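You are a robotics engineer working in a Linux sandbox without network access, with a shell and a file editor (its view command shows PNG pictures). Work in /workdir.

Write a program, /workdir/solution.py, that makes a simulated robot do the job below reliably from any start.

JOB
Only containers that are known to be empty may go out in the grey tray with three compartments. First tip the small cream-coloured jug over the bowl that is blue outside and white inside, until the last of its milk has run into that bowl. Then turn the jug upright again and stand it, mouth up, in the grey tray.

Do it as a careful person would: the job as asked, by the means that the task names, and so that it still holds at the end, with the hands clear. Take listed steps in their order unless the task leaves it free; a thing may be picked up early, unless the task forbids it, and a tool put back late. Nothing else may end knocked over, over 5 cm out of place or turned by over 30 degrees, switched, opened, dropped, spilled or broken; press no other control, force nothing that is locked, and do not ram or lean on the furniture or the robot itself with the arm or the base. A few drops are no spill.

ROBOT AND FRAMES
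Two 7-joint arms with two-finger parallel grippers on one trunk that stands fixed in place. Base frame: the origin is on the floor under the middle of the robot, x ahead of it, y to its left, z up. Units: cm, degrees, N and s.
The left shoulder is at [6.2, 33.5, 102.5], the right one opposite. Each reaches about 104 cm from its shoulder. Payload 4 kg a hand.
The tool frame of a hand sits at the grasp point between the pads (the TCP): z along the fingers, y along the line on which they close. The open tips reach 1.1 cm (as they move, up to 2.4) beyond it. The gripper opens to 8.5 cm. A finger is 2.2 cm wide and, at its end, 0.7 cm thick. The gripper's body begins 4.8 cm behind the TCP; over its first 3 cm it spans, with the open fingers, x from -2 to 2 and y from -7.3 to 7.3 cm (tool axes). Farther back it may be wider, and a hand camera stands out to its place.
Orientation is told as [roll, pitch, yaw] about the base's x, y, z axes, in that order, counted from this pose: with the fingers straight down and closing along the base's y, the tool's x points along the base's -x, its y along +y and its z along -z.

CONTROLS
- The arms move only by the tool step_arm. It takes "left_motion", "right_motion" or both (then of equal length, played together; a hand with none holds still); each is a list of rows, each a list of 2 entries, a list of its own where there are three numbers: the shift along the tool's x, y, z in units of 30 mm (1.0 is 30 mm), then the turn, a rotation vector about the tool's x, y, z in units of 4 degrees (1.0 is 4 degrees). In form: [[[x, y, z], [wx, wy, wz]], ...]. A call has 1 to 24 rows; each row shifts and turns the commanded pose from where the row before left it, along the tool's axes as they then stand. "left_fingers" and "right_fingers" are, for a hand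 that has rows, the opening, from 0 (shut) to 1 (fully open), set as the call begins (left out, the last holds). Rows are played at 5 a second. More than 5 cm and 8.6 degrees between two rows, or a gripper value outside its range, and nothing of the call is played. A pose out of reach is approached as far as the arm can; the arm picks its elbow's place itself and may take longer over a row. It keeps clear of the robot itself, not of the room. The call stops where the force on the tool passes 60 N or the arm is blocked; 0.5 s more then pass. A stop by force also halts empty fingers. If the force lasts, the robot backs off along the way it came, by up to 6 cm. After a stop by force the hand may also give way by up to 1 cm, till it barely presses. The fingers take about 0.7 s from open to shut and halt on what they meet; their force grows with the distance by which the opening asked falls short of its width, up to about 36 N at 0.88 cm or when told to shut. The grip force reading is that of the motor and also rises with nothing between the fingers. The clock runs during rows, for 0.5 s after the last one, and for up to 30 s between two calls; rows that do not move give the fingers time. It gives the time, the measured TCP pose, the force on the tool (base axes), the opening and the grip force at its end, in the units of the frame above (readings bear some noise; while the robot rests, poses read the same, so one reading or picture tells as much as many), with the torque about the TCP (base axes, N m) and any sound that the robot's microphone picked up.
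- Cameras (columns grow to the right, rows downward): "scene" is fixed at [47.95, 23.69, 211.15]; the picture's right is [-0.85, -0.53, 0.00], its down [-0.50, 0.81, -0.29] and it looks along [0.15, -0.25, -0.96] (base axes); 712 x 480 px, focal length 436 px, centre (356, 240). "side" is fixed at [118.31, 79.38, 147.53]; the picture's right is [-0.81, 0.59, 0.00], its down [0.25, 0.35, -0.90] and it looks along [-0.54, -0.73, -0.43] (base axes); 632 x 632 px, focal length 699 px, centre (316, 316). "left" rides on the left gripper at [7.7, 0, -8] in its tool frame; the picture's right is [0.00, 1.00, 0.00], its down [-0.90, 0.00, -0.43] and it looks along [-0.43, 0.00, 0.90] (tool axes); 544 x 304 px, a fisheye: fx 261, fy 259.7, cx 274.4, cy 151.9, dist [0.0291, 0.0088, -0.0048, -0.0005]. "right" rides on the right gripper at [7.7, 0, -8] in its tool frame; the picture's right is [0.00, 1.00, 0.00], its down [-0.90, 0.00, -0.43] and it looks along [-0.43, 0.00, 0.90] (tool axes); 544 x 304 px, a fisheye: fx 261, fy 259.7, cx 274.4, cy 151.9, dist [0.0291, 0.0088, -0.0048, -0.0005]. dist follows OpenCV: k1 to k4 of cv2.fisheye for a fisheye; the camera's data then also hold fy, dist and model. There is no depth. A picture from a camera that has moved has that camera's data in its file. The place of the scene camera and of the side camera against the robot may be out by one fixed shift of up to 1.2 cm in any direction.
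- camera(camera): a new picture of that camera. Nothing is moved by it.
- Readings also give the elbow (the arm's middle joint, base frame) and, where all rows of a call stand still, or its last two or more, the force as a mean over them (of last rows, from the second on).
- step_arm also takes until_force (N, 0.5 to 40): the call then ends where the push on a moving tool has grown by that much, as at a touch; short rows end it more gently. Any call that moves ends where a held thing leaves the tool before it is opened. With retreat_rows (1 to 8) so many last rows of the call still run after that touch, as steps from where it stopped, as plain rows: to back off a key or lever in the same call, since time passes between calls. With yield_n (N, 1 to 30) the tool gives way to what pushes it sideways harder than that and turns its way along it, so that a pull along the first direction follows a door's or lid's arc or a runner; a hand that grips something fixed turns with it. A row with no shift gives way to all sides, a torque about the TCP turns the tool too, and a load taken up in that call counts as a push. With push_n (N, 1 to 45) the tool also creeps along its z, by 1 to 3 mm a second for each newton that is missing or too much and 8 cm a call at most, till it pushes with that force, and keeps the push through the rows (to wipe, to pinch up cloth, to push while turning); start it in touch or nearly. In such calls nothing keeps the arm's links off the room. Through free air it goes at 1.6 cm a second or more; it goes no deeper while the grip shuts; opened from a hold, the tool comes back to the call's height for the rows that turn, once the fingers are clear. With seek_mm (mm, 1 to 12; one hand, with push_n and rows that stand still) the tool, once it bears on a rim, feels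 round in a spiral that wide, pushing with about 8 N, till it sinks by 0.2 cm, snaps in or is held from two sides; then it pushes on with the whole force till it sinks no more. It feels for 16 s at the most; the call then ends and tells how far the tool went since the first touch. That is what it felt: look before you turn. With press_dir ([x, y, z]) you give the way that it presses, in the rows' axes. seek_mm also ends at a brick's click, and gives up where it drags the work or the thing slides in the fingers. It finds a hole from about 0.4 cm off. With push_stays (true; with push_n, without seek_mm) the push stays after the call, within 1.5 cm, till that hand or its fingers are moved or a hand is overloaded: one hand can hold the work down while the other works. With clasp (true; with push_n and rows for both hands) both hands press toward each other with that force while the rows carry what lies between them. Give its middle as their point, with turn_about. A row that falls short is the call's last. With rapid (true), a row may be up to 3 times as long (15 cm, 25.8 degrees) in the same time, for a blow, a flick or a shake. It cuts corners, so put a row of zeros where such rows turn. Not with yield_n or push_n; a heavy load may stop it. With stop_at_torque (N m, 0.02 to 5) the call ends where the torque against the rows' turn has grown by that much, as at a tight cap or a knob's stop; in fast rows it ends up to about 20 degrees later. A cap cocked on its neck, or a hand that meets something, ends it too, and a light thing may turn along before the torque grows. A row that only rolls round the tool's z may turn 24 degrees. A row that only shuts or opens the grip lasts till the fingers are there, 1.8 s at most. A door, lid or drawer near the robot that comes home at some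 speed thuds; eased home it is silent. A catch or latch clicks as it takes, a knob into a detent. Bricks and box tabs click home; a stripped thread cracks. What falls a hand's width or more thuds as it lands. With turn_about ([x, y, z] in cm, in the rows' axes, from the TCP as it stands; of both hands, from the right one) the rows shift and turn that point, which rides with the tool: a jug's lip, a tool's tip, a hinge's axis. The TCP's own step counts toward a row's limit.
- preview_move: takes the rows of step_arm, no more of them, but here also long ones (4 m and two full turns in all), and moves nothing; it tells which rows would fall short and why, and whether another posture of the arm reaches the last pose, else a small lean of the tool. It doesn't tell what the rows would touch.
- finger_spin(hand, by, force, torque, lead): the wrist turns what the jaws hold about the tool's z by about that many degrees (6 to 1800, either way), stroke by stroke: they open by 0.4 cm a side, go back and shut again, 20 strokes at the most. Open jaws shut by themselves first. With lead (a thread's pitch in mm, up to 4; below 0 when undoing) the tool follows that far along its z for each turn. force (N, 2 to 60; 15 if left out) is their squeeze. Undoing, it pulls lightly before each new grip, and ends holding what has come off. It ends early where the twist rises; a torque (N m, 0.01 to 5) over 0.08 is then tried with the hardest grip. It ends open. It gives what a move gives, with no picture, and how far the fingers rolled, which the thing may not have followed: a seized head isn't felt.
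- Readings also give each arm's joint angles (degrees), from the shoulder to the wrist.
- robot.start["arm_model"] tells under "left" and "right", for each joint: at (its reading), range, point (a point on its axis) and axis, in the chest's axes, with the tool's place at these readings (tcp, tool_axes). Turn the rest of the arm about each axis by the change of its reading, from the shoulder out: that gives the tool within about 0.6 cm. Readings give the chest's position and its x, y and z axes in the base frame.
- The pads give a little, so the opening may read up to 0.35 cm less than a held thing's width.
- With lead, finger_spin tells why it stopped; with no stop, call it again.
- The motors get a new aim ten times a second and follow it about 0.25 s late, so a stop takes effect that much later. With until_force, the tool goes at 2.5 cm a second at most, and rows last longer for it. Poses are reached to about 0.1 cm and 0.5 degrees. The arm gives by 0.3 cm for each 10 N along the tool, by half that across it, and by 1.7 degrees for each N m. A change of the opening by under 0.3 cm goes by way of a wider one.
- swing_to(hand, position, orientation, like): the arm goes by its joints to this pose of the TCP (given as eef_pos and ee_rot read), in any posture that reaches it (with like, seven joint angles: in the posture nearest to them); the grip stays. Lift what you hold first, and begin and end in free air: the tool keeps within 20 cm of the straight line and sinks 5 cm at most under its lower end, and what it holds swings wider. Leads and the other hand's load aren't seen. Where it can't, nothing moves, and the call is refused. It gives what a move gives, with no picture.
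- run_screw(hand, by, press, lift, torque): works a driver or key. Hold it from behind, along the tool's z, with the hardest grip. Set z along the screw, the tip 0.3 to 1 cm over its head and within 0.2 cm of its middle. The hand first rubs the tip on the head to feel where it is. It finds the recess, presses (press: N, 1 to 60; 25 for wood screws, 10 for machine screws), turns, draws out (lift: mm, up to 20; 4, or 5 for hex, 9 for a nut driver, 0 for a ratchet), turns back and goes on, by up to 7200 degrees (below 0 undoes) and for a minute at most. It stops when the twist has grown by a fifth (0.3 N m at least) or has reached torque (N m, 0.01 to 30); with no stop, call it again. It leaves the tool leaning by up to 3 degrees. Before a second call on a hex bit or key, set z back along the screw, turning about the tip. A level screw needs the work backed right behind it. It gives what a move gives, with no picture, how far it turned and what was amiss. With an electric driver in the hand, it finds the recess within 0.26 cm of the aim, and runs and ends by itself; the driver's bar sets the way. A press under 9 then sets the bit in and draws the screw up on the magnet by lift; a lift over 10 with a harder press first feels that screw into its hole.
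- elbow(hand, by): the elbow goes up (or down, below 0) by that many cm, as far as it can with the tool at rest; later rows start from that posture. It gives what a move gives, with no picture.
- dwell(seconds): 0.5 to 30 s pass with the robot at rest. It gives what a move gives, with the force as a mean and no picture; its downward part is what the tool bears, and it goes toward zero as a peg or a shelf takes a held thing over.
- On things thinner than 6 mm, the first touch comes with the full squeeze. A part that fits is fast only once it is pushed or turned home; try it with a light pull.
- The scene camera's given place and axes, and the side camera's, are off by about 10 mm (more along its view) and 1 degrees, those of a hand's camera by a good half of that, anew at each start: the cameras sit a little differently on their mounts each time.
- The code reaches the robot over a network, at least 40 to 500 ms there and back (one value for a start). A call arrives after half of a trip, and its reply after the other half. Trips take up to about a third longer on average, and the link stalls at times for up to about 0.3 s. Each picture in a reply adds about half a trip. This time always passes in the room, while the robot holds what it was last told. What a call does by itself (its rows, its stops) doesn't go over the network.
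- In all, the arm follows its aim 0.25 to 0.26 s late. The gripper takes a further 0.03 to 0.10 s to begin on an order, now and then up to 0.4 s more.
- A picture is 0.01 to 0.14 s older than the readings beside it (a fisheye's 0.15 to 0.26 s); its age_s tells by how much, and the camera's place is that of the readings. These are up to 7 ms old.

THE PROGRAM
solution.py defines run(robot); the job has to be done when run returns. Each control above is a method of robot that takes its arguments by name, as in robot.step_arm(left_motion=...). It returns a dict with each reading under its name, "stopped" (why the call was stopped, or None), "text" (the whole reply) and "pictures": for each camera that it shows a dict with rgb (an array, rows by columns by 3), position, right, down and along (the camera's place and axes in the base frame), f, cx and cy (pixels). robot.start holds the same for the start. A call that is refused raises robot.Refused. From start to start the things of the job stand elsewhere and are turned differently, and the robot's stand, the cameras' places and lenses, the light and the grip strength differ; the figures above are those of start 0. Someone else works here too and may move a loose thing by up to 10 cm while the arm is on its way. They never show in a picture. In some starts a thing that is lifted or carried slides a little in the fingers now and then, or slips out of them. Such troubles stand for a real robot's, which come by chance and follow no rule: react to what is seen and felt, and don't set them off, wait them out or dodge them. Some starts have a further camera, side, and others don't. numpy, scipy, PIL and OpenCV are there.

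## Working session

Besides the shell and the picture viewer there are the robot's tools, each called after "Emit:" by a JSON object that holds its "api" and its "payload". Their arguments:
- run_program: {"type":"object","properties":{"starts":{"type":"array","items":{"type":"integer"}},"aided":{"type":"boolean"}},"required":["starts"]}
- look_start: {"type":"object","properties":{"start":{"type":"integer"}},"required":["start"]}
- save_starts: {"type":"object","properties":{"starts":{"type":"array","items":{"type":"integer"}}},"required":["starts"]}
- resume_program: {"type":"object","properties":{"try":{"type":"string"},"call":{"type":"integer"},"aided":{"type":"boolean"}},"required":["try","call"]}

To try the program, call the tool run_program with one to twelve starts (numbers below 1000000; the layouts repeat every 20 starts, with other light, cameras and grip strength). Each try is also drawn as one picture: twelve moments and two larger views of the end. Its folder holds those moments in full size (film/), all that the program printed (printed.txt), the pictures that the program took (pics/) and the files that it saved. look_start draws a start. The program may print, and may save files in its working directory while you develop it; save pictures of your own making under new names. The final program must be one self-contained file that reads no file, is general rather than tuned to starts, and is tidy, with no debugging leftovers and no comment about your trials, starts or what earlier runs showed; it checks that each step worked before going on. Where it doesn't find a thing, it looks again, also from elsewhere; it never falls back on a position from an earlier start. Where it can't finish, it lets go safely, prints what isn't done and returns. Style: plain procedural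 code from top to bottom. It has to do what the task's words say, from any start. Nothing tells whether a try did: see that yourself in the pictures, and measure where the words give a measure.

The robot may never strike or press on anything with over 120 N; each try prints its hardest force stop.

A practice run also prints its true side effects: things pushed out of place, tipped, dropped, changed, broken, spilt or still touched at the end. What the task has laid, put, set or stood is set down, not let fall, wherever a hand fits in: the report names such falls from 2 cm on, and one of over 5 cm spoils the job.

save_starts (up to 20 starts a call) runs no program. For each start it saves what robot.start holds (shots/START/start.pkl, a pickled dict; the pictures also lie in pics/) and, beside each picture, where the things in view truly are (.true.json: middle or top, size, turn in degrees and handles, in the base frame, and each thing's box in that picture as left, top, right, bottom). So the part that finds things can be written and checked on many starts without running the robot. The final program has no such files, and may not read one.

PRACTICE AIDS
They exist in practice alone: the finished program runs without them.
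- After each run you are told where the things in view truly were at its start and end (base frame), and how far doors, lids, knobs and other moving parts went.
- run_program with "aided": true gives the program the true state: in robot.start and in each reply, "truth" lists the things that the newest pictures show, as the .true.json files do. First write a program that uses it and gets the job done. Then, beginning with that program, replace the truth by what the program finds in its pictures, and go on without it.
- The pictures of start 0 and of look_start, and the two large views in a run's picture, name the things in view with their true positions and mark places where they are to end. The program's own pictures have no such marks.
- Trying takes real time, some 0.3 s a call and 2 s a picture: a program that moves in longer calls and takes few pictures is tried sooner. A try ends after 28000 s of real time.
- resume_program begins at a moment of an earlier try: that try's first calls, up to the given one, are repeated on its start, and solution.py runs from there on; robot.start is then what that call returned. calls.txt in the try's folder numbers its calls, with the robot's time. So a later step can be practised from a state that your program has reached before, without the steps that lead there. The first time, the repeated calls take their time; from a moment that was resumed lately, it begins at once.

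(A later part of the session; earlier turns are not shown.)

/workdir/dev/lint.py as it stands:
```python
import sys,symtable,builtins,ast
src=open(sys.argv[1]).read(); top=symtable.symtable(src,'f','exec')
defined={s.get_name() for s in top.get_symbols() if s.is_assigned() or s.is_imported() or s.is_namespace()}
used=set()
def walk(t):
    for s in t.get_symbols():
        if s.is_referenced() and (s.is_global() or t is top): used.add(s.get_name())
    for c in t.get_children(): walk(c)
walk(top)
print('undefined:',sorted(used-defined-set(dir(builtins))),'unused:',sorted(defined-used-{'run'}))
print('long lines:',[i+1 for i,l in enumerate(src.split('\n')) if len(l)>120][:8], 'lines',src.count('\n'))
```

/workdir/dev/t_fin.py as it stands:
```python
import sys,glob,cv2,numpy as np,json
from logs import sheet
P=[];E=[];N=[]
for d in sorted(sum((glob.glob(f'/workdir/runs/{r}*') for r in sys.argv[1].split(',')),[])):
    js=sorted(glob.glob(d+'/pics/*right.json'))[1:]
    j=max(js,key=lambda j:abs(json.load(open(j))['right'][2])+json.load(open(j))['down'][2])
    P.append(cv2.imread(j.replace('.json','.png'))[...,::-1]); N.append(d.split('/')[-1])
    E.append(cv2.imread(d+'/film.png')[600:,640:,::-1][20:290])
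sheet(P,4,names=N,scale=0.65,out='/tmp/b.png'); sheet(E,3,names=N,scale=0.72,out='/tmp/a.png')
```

View /tmp/a.png

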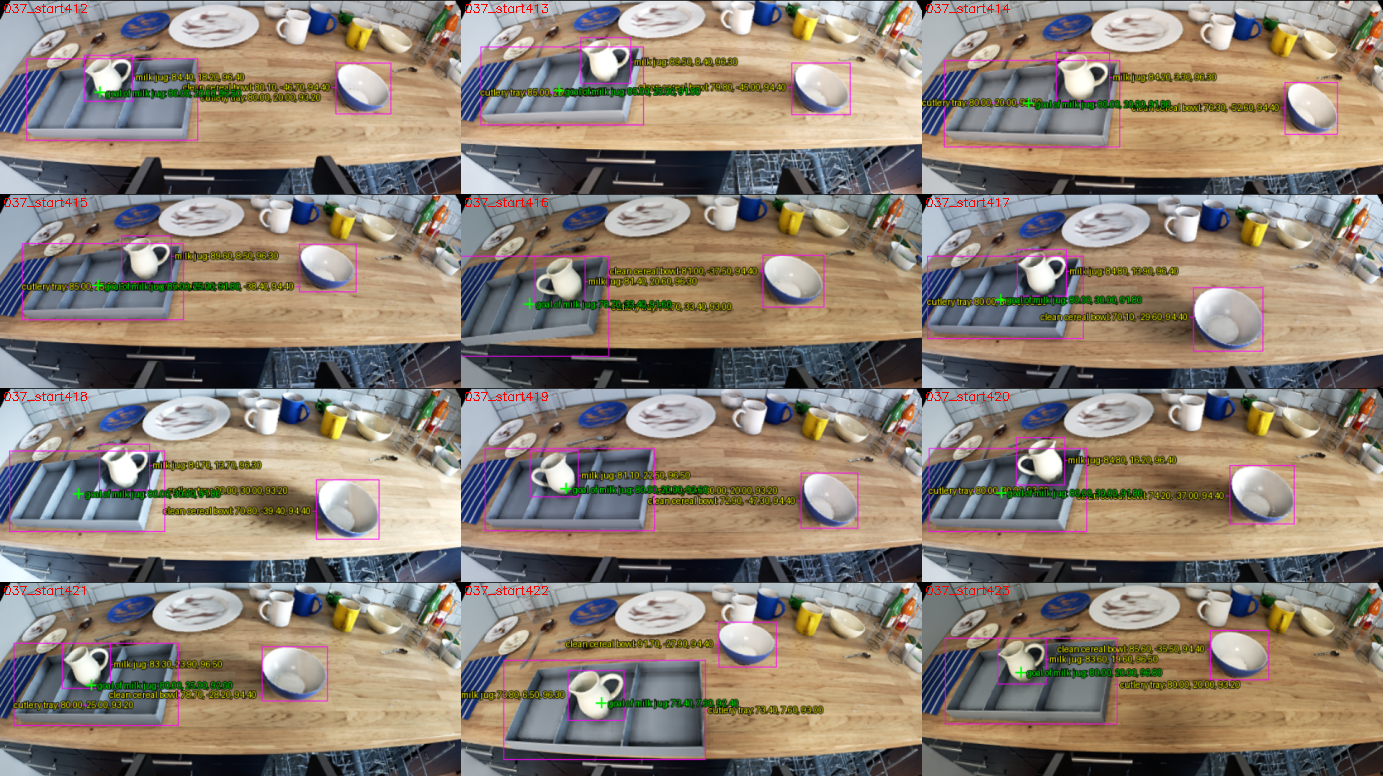

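View /tmp/b.png

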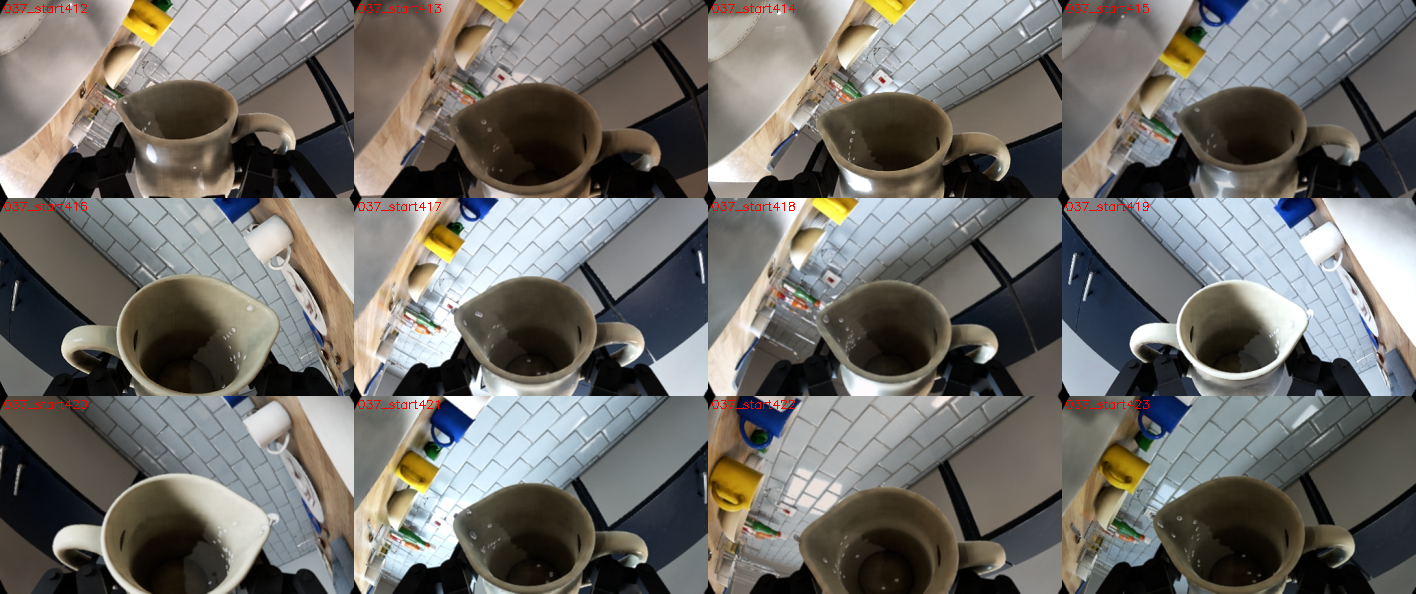

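Emit:
{"api": "run_program", "payload": {"starts": [91204,183345,277786,360127,451968,542409,633850,724291,815738,906171,997618,48060]}}

```text
start 91204: the program ran to its end; ended at 139 s after 61 calls; force stops 0; side effects: none; picture: runs/038_start91204/film.png
truly, at the start (base frame, cm): milk jug middle [89.0, -4.1, 96.0], turned -38.0 degrees; clean cereal bowl middle [72.4, -31.6, 94.4], turned -138.0 degrees; cutlery tray middle [80.0, 30.0, 93.2], turned -90.0 degrees
truly, at the end (base frame, cm): milk jug middle [84.6, 13.9, 96.4], turned -76.0 degrees; clean cereal bowl middle [72.4, -31.6, 94.4], turned -138.0 degrees; cutlery tray middle [80.0, 30.0, 93.2], turned -90.0 degrees
truly, parts that move: cutlery drawer slides from 0 (shut) to 420 (open) mm: 0 at the start, 0 to 0 on the way, 0 at the end; bowl drawer slides from 0 (shut) to 420 (open) mm: 0 at the start, 0 to 0 on the way, 0 at the end; left rack release button slides from 0 (shut) to 3 (open) mm: -0 at the start, -0 to -0 on the way, -0 at the end; left folding tine row turns from 0 (shut) to 68 (open) degrees: 0 at the start, 0 to 0 on the way, 0 at the end
Done: the milk is in the bowl and the jug stands in the tray.

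start 183345: the program ran to its end; ended at 166 s after 68 calls; force stops 0; side effects: none; picture: runs/038_start183345/film.png
truly, at the start (base frame, cm): milk jug middle [78.2, -11.8, 96.0], turned -128.0 degrees; clean cereal bowl middle [76.1, -42.0, 94.4], turned -50.0 degrees; cutlery tray middle [81.1, 25.8, 93.0], turned 92.0 degrees
truly, at the end (base frame, cm): milk jug middle [86.0, 9.2, 96.3], turned -64.0 degrees; clean cereal bowl middle [76.1, -42.0, 94.4], turned -50.0 degrees; cutlery tray middle [81.1, 25.8, 93.0], turned 92.0 degrees
truly, parts that move: cutlery drawer slides from 0 (shut) to 420 (open) mm: 0 at the start, 0 to 0 on the way, 0 at the end; left rack release button slides from 0 (shut) to 3 (open) mm: -0 at the start, -0 to -0 on the way, -0 at the end; left folding tine row turns from 0 (shut) to 68 (open) degrees: 0 at the start, 0 to 0 on the way, 0 at the end; bowl drawer slides from 0 (shut) to 420 (open) mm: 0 at the start, 0 to 0 on the way, 0 at the end
Done: the milk is in the bowl and the jug stands in the tray.

start 277786: the program ran to its end; ended at 140 s after 63 calls; force stops 0; side effects: none; picture: runs/038_start277786/film.png
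truly, at the start (base frame, cm): milk jug middle [67.7, -7.9, 96.0], turned 96.0 degrees; clean cereal bowl middle [78.4, -35.9, 94.4], turned -55.0 degrees; cutlery tray middle [76.2, 28.5, 93.0], turned 88.0 degrees
truly, at the end (base frame, cm): milk jug middle [77.8, 30.2, 96.3], turned 113.0 degrees; clean cereal bowl middle [78.4, -35.9, 94.4], turned -55.0 degrees; cutlery tray middle [76.2, 28.5, 93.0], turned 88.0 degrees
truly, parts that move: left rack release button slides from 0 (shut) to 3 (open) mm: -0 at the start, -0 to -0 on the way, -0 at the end; cutlery drawer slides from 0 (shut) to 420 (open) mm: 0 at the start, 0 to 0 on the way, 0 at the end; top kitchen unit drawer slides from 0 (shut) to 573 (open) mm: 0 at the start, 0 to 0 on the way, 0 at the end
Done: the milk is in the bowl and the jug stands in the tray.

start 360127: the program ran to its end; ended at 131 s after 61 calls; force stops 0; side effects: none; picture: runs/038_start360127/film.png
truly, at the start (base frame, cm): milk jug middle [93.4, -14.3, 96.0], turned -87.0 degrees; clean cereal bowl middle [86.5, -43.9, 94.4], turned -49.0 degrees; cutlery tray middle [80.0, 20.0, 93.2], turned -90.0 degrees
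truly, at the end (base frame, cm): milk jug middle [83.2, 18.7, 96.5], turned -69.0 degrees; clean cereal bowl middle [86.5, -43.9, 94.4], turned -49.0 degrees; cutlery tray middle [80.0, 20.0, 93.2], turned -90.0 degrees
truly, parts that move: cutlery drawer slides from 0 (shut) to 420 (open) mm: 0 at the start, 0 to 0 on the way, 0 at the end; bowl drawer slides from 0 (shut) to 420 (open) mm: 0 at the start, 0 to 0 on the way, 0 at the end; top kitchen unit drawer slides from 0 (shut) to 573 (open) mm: 0 at the start, 0 to 0 on the way, 0 at the end
Done: the milk is in the bowl and the jug stands in the tray.

start 451968: the program ran to its end; ended at 138 s after 62 calls; force stops 0; side effects: none; picture: runs/038_start451968/film.png
truly, at the start (base frame, cm): milk jug middle [88.5, -21.1, 96.0], turned -63.0 degrees; clean cereal bowl middle [83.6, -40.6, 94.4], turned -103.0 degrees; cutlery tray middle [80.0, 30.0, 93.2], turned -90.0 degrees
truly, at the end (base frame, cm): milk jug middle [82.3, 13.4, 96.3], turned -70.0 degrees; clean cereal bowl middle [83.6, -40.6, 94.4], turned -103.0 degrees; cutlery tray middle [80.0, 30.0, 93.2], turned -90.0 degrees
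truly, parts that move: cutlery drawer slides from 0 (shut) to 420 (open) mm: 0 at the start, 0 to 0 on the way, 0 at the end; left rack release button slides from 0 (shut) to 3 (open) mm: -0 at the start, -0 to -0 on the way, -0 at the end; left folding tine row turns from 0 (shut) to 68 (open) degrees: 0 at the start, 0 to 0 on the way, 0 at the end; bowl drawer slides from 0 (shut) to 420 (open) mm: 0 at the start, 0 to 0 on the way, 0 at the end
Done: the milk is in the bowl and the jug stands in the tray.

start 542409: the program ran to its end; ended at 151 s after 62 calls; force stops 0; side effects: none; picture: runs/038_start542409/film.png
truly, at the start (base frame, cm): milk jug middle [74.0, -11.5, 96.0], turned 87.0 degrees; clean cereal bowl middle [78.6, -39.1, 94.4], turned 84.0 degrees; cutlery tray middle [80.0, 25.0, 93.2], turned -90.0 degrees
truly, at the end (base frame, cm): milk jug middle [82.7, 25.1, 96.5], turned 109.0 degrees; clean cereal bowl middle [78.6, -39.1, 94.4], turned 84.0 degrees; cutlery tray middle [80.0, 25.0, 93.2], turned -90.0 degrees
truly, parts that move: left rack release button slides from 0 (shut) to 3 (open) mm: -0 at the start, -0 to -0 on the way, -0 at the end; cutlery drawer slides from 0 (shut) to 420 (open) mm: 0 at the start, 0 to 0 on the way, 0 at the end; left folding tine row turns from 0 (shut) to 68 (open) degrees: 0 at the start, 0 to 0 on the way, 0 at the end; top kitchen unit drawer slides from 0 (shut) to 573 (open) mm: 0 at the start, 0 to 0 on the way, 0 at the end
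Done: the milk is in the bowl and the jug stands in the tray.

start 633850: the program ran to its end; ended at 145 s after 61 calls; force stops 0; side effects: none; picture: runs/038_start633850/film.png
truly, at the start (base frame, cm): milk jug middle [78.1, -11.2, 96.0], turned 149.0 degrees; clean cereal bowl middle [92.9, -39.1, 94.4], turned -83.0 degrees; cutlery tray middle [85.0, 30.0, 93.2], turned -90.0 degrees
truly, at the end (base frame, cm): milk jug middle [89.0, 15.2, 96.4], turned 103.0 degrees; clean cereal bowl middle [92.9, -39.1, 94.4], turned -83.0 degrees; cutlery tray middle [85.0, 30.0, 93.2], turned -90.0 degrees
truly, parts that move: left rack release button slides from 0 (shut) to 3 (open) mm: -0 at the start, -0 to -0 on the way, -0 at the end; left folding tine row turns from 0 (shut) to 68 (open) degrees: 0 at the start, 0 to 0 on the way, 0 at the end; cutlery drawer slides from 0 (shut) to 420 (open) mm: 0 at the start, 0 to 0 on the way, 0 at the end; bowl drawer slides from 0 (shut) to 420 (open) mm: 0 at the start, 0 to 0 on the way, 0 at the end
Done: the milk is in the bowl and the jug stands in the tray.

start 724291: the program ran to its end; ended at 197 s after 82 calls; force stops 0; side effects: none; picture: runs/038_start724291/film.png
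truly, at the start (base frame, cm): milk jug middle [72.6, -11.0, 96.0], turned -155.0 degrees; clean cereal bowl middle [68.8, -40.0, 94.4], turned -89.0 degrees; cutlery tray middle [80.0, 25.0, 93.2], turned -90.0 degrees
truly, at the end (base frame, cm): milk jug middle [84.4, 10.3, 96.4], turned 100.0 degrees; clean cereal bowl middle [68.8, -40.0, 94.4], turned -89.0 degrees; cutlery tray middle [80.0, 25.0, 93.2], turned -90.0 degrees
truly, parts that move: cutlery drawer slides from 0 (shut) to 420 (open) mm: 0 at the start, 0 to 0 on the way, 0 at the end; left rack release button slides from 0 (shut) to 3 (open) mm: -0 at the start, -0 to -0 on the way, -0 at the end; left folding tine row turns from 0 (shut) to 68 (open) degrees: 0 at the start, 0 to 0 on the way, 0 at the end; bowl drawer slides from 0 (shut) to 420 (open) mm: 0 at the start, 0 to 0 on the way, 0 at the end
Done: the milk is in the bowl and the jug stands in the tray.

start 815738: the program ran to its end; ended at 204 s after 82 calls; force stops 0; side effects: none; picture: runs/038_start815738/film.png
truly, at the start (base frame, cm): milk jug middle [78.0, -20.3, 96.0], turned -11.0 degrees; clean cereal bowl middle [70.8, -39.4, 94.4], turned 106.0 degrees; cutlery tray middle [80.0, 30.0, 93.2], turned -90.0 degrees
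truly, at the end (base frame, cm): milk jug middle [85.2, 13.9, 96.4], turned -71.0 degrees; clean cereal bowl middle [70.8, -39.4, 94.4], turned 106.0 degrees; cutlery tray middle [80.0, 30.0, 93.2], turned -90.0 degrees
truly, parts that move: left rack release button slides from 0 (shut) to 3 (open) mm: -0 at the start, -0 to -0 on the way, -0 at the end; left folding tine row turns from 0 (shut) to 68 (open) degrees: 0 at the start, 0 to 0 on the way, 0 at the end; cutlery drawer slides from 0 (shut) to 420 (open) mm: 0 at the start, 0 to 0 on the way, 0 at the end; bowl drawer slides from 0 (shut) to 420 (open) mm: 0 at the start, 0 to 0 on the way, 0 at the end
Done: the milk is in the bowl and the jug stands in the tray.

start 906171: the program ran to its end; ended at 186 s after 82 calls; force stops 0; side effects: none; picture: runs/038_start906171/film.png
truly, at the start (base frame, cm): milk jug middle [72.6, -11.0, 96.0], turned -155.0 degrees; clean cereal bowl middle [68.8, -40.0, 94.4], turned -89.0 degrees; cutlery tray middle [80.0, 25.0, 93.2], turned -90.0 degrees
truly, at the end (base frame, cm): milk jug middle [84.4, 10.6, 96.4], turned 104.0 degrees; clean cereal bowl middle [68.8, -40.0, 94.4], turned -89.0 degrees; cutlery tray middle [80.0, 25.0, 93.2], turned -90.0 degrees
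truly, parts that move: cutlery drawer slides from 0 (shut) to 420 (open) mm: 0 at the start, 0 to 0 on the way, 0 at the end; left rack release button slides from 0 (shut) to 3 (open) mm: -0 at the start, -0 to -0 on the way, -0 at the end; left folding tine row turns from 0 (shut) to 68 (open) degrees: 0 at the start, 0 to 0 on the way, 0 at the end; bowl drawer slides from 0 (shut) to 420 (open) mm: 0 at the start, 0 to 0 on the way, 0 at the end
Done: the milk is in the bowl and the jug stands in the tray.

start 997618: the program ran to its end; ended at 184 s after 82 calls; force stops 0; side effects: none; picture: runs/038_start997618/film.png
truly, at the start (base frame, cm): milk jug middle [78.0, -20.3, 96.0], turned -11.0 degrees; clean cereal bowl middle [70.8, -39.4, 94.4], turned 106.0 degrees; cutlery tray middle [80.0, 30.0, 93.2], turned -90.0 degrees
truly, at the end (base frame, cm): milk jug middle [82.1, 13.9, 96.3], turned -66.0 degrees; clean cereal bowl middle [70.8, -39.4, 94.4], turned 106.0 degrees; cutlery tray middle [80.0, 30.0, 93.2], turned -90.0 degrees
truly, parts that move: left rack release button slides from 0 (shut) to 3 (open) mm: -0 at the start, -0 to -0 on the way, -0 at the end; left folding tine row turns from 0 (shut) to 68 (open) degrees: 0 at the start, 0 to 0 on the way, 0 at the end; cutlery drawer slides from 0 (shut) to 420 (open) mm: 0 at the start, 0 to 0 on the way, 0 at the end; bowl drawer slides from 0 (shut) to 420 (open) mm: 0 at the start, 0 to 0 on the way, 0 at the end
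Done: the milk is in the bowl and the jug stands in the tray.

start 48060: the program ran to its end; ended at 146 s after 60 calls; force stops 0; side effects: none; picture: runs/038_start48060/film.png
truly, at the start (base frame, cm): milk jug middle [88.9, -5.3, 96.0], turned 93.0 degrees; clean cereal bowl middle [74.2, -37.0, 94.4], turned -28.0 degrees; cutlery tray middle [80.0, 30.0, 93.2], turned -90.0 degrees
truly, at the end (base frame, cm): milk jug middle [83.1, 15.5, 96.4], turned 103.0 degrees; clean cereal bowl middle [74.2, -37.0, 94.4], turned -28.0 degrees; cutlery tray middle [80.0, 30.0, 93.2], turned -90.0 degrees
truly, parts that move: cutlery drawer slides from 0 (shut) to 420 (open) mm: 0 at the start, 0 to 0 on the way, 0 at the end; bowl drawer slides from 0 (shut) to 420 (open) mm: 0 at the start, 0 to 0 on the way, 0 at the end; left rack release button slides from 0 (shut) to 3 (open) mm: -0 at the start, -0 to -0 on the way, -0 at the end; left folding tine row turns from 0 (shut) to 68 (open) degrees: 0 at the start, 0 to 0 on the way, 0 at the end
Done: the milk is in the bowl and the jug stands in the tray.
```

```bash
cd /workdir/dev; python t_fin.py 038; cmp clean_v19.py ../solution.py && echo same; grep -nE "open\(|pickle|truth|import |start [0-9]|TODO|debug" ../solution.py; python lint.py ../solution.py; sed -n 25,60p ../runs/038_start183345/calls.txt | awk '{printf "%s:%s ",$1,$4}'
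```

```text
same
8:import cv2
9:import numpy as np
10:from scipy import ndimage
11:from scipy.interpolate import CubicSpline
12:from scipy.spatial import KDTree
13:from scipy.spatial.transform import Rotation, Slerp
undefined: [] unused: []
long lines: [] lines 1040
25:step_arm 26:dwell 27:camera 28:step_arm 29:step_arm 30:dwell 31:camera 32:elbow 33:step_arm 34:step_arm 35:dwell 36:dwell 37:camera 38:step_arm 39:step_arm 40:step_arm 41:step_arm 42:dwell 43:camera 44:dwell 45:camera 46:step_arm 47:step_arm 48:dwell 49:camera 50:dwell 51:camera 52:step_arm 53:step_arm 54:step_arm 55:dwell 56:camera 57:step_arm 58:dwell 59:camera 60:step_arm 
```

View /tmp/a.png

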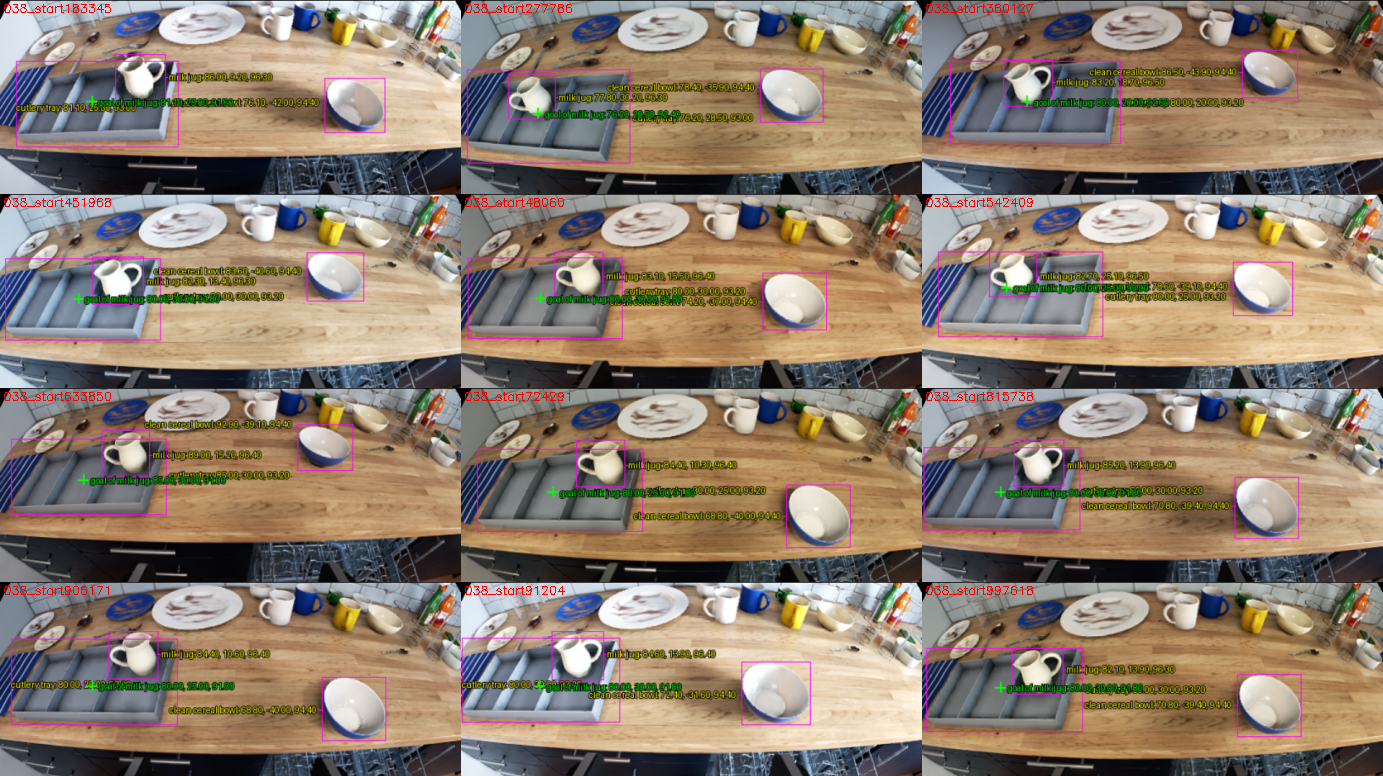

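View /tmp/b.png

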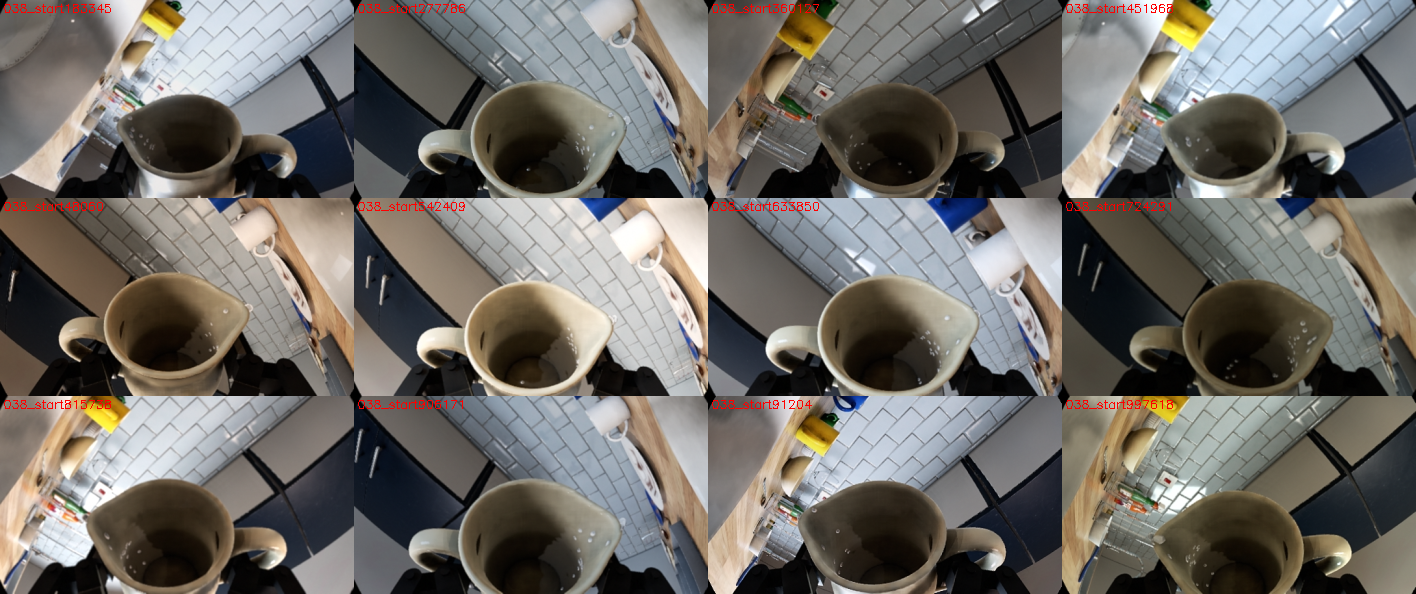

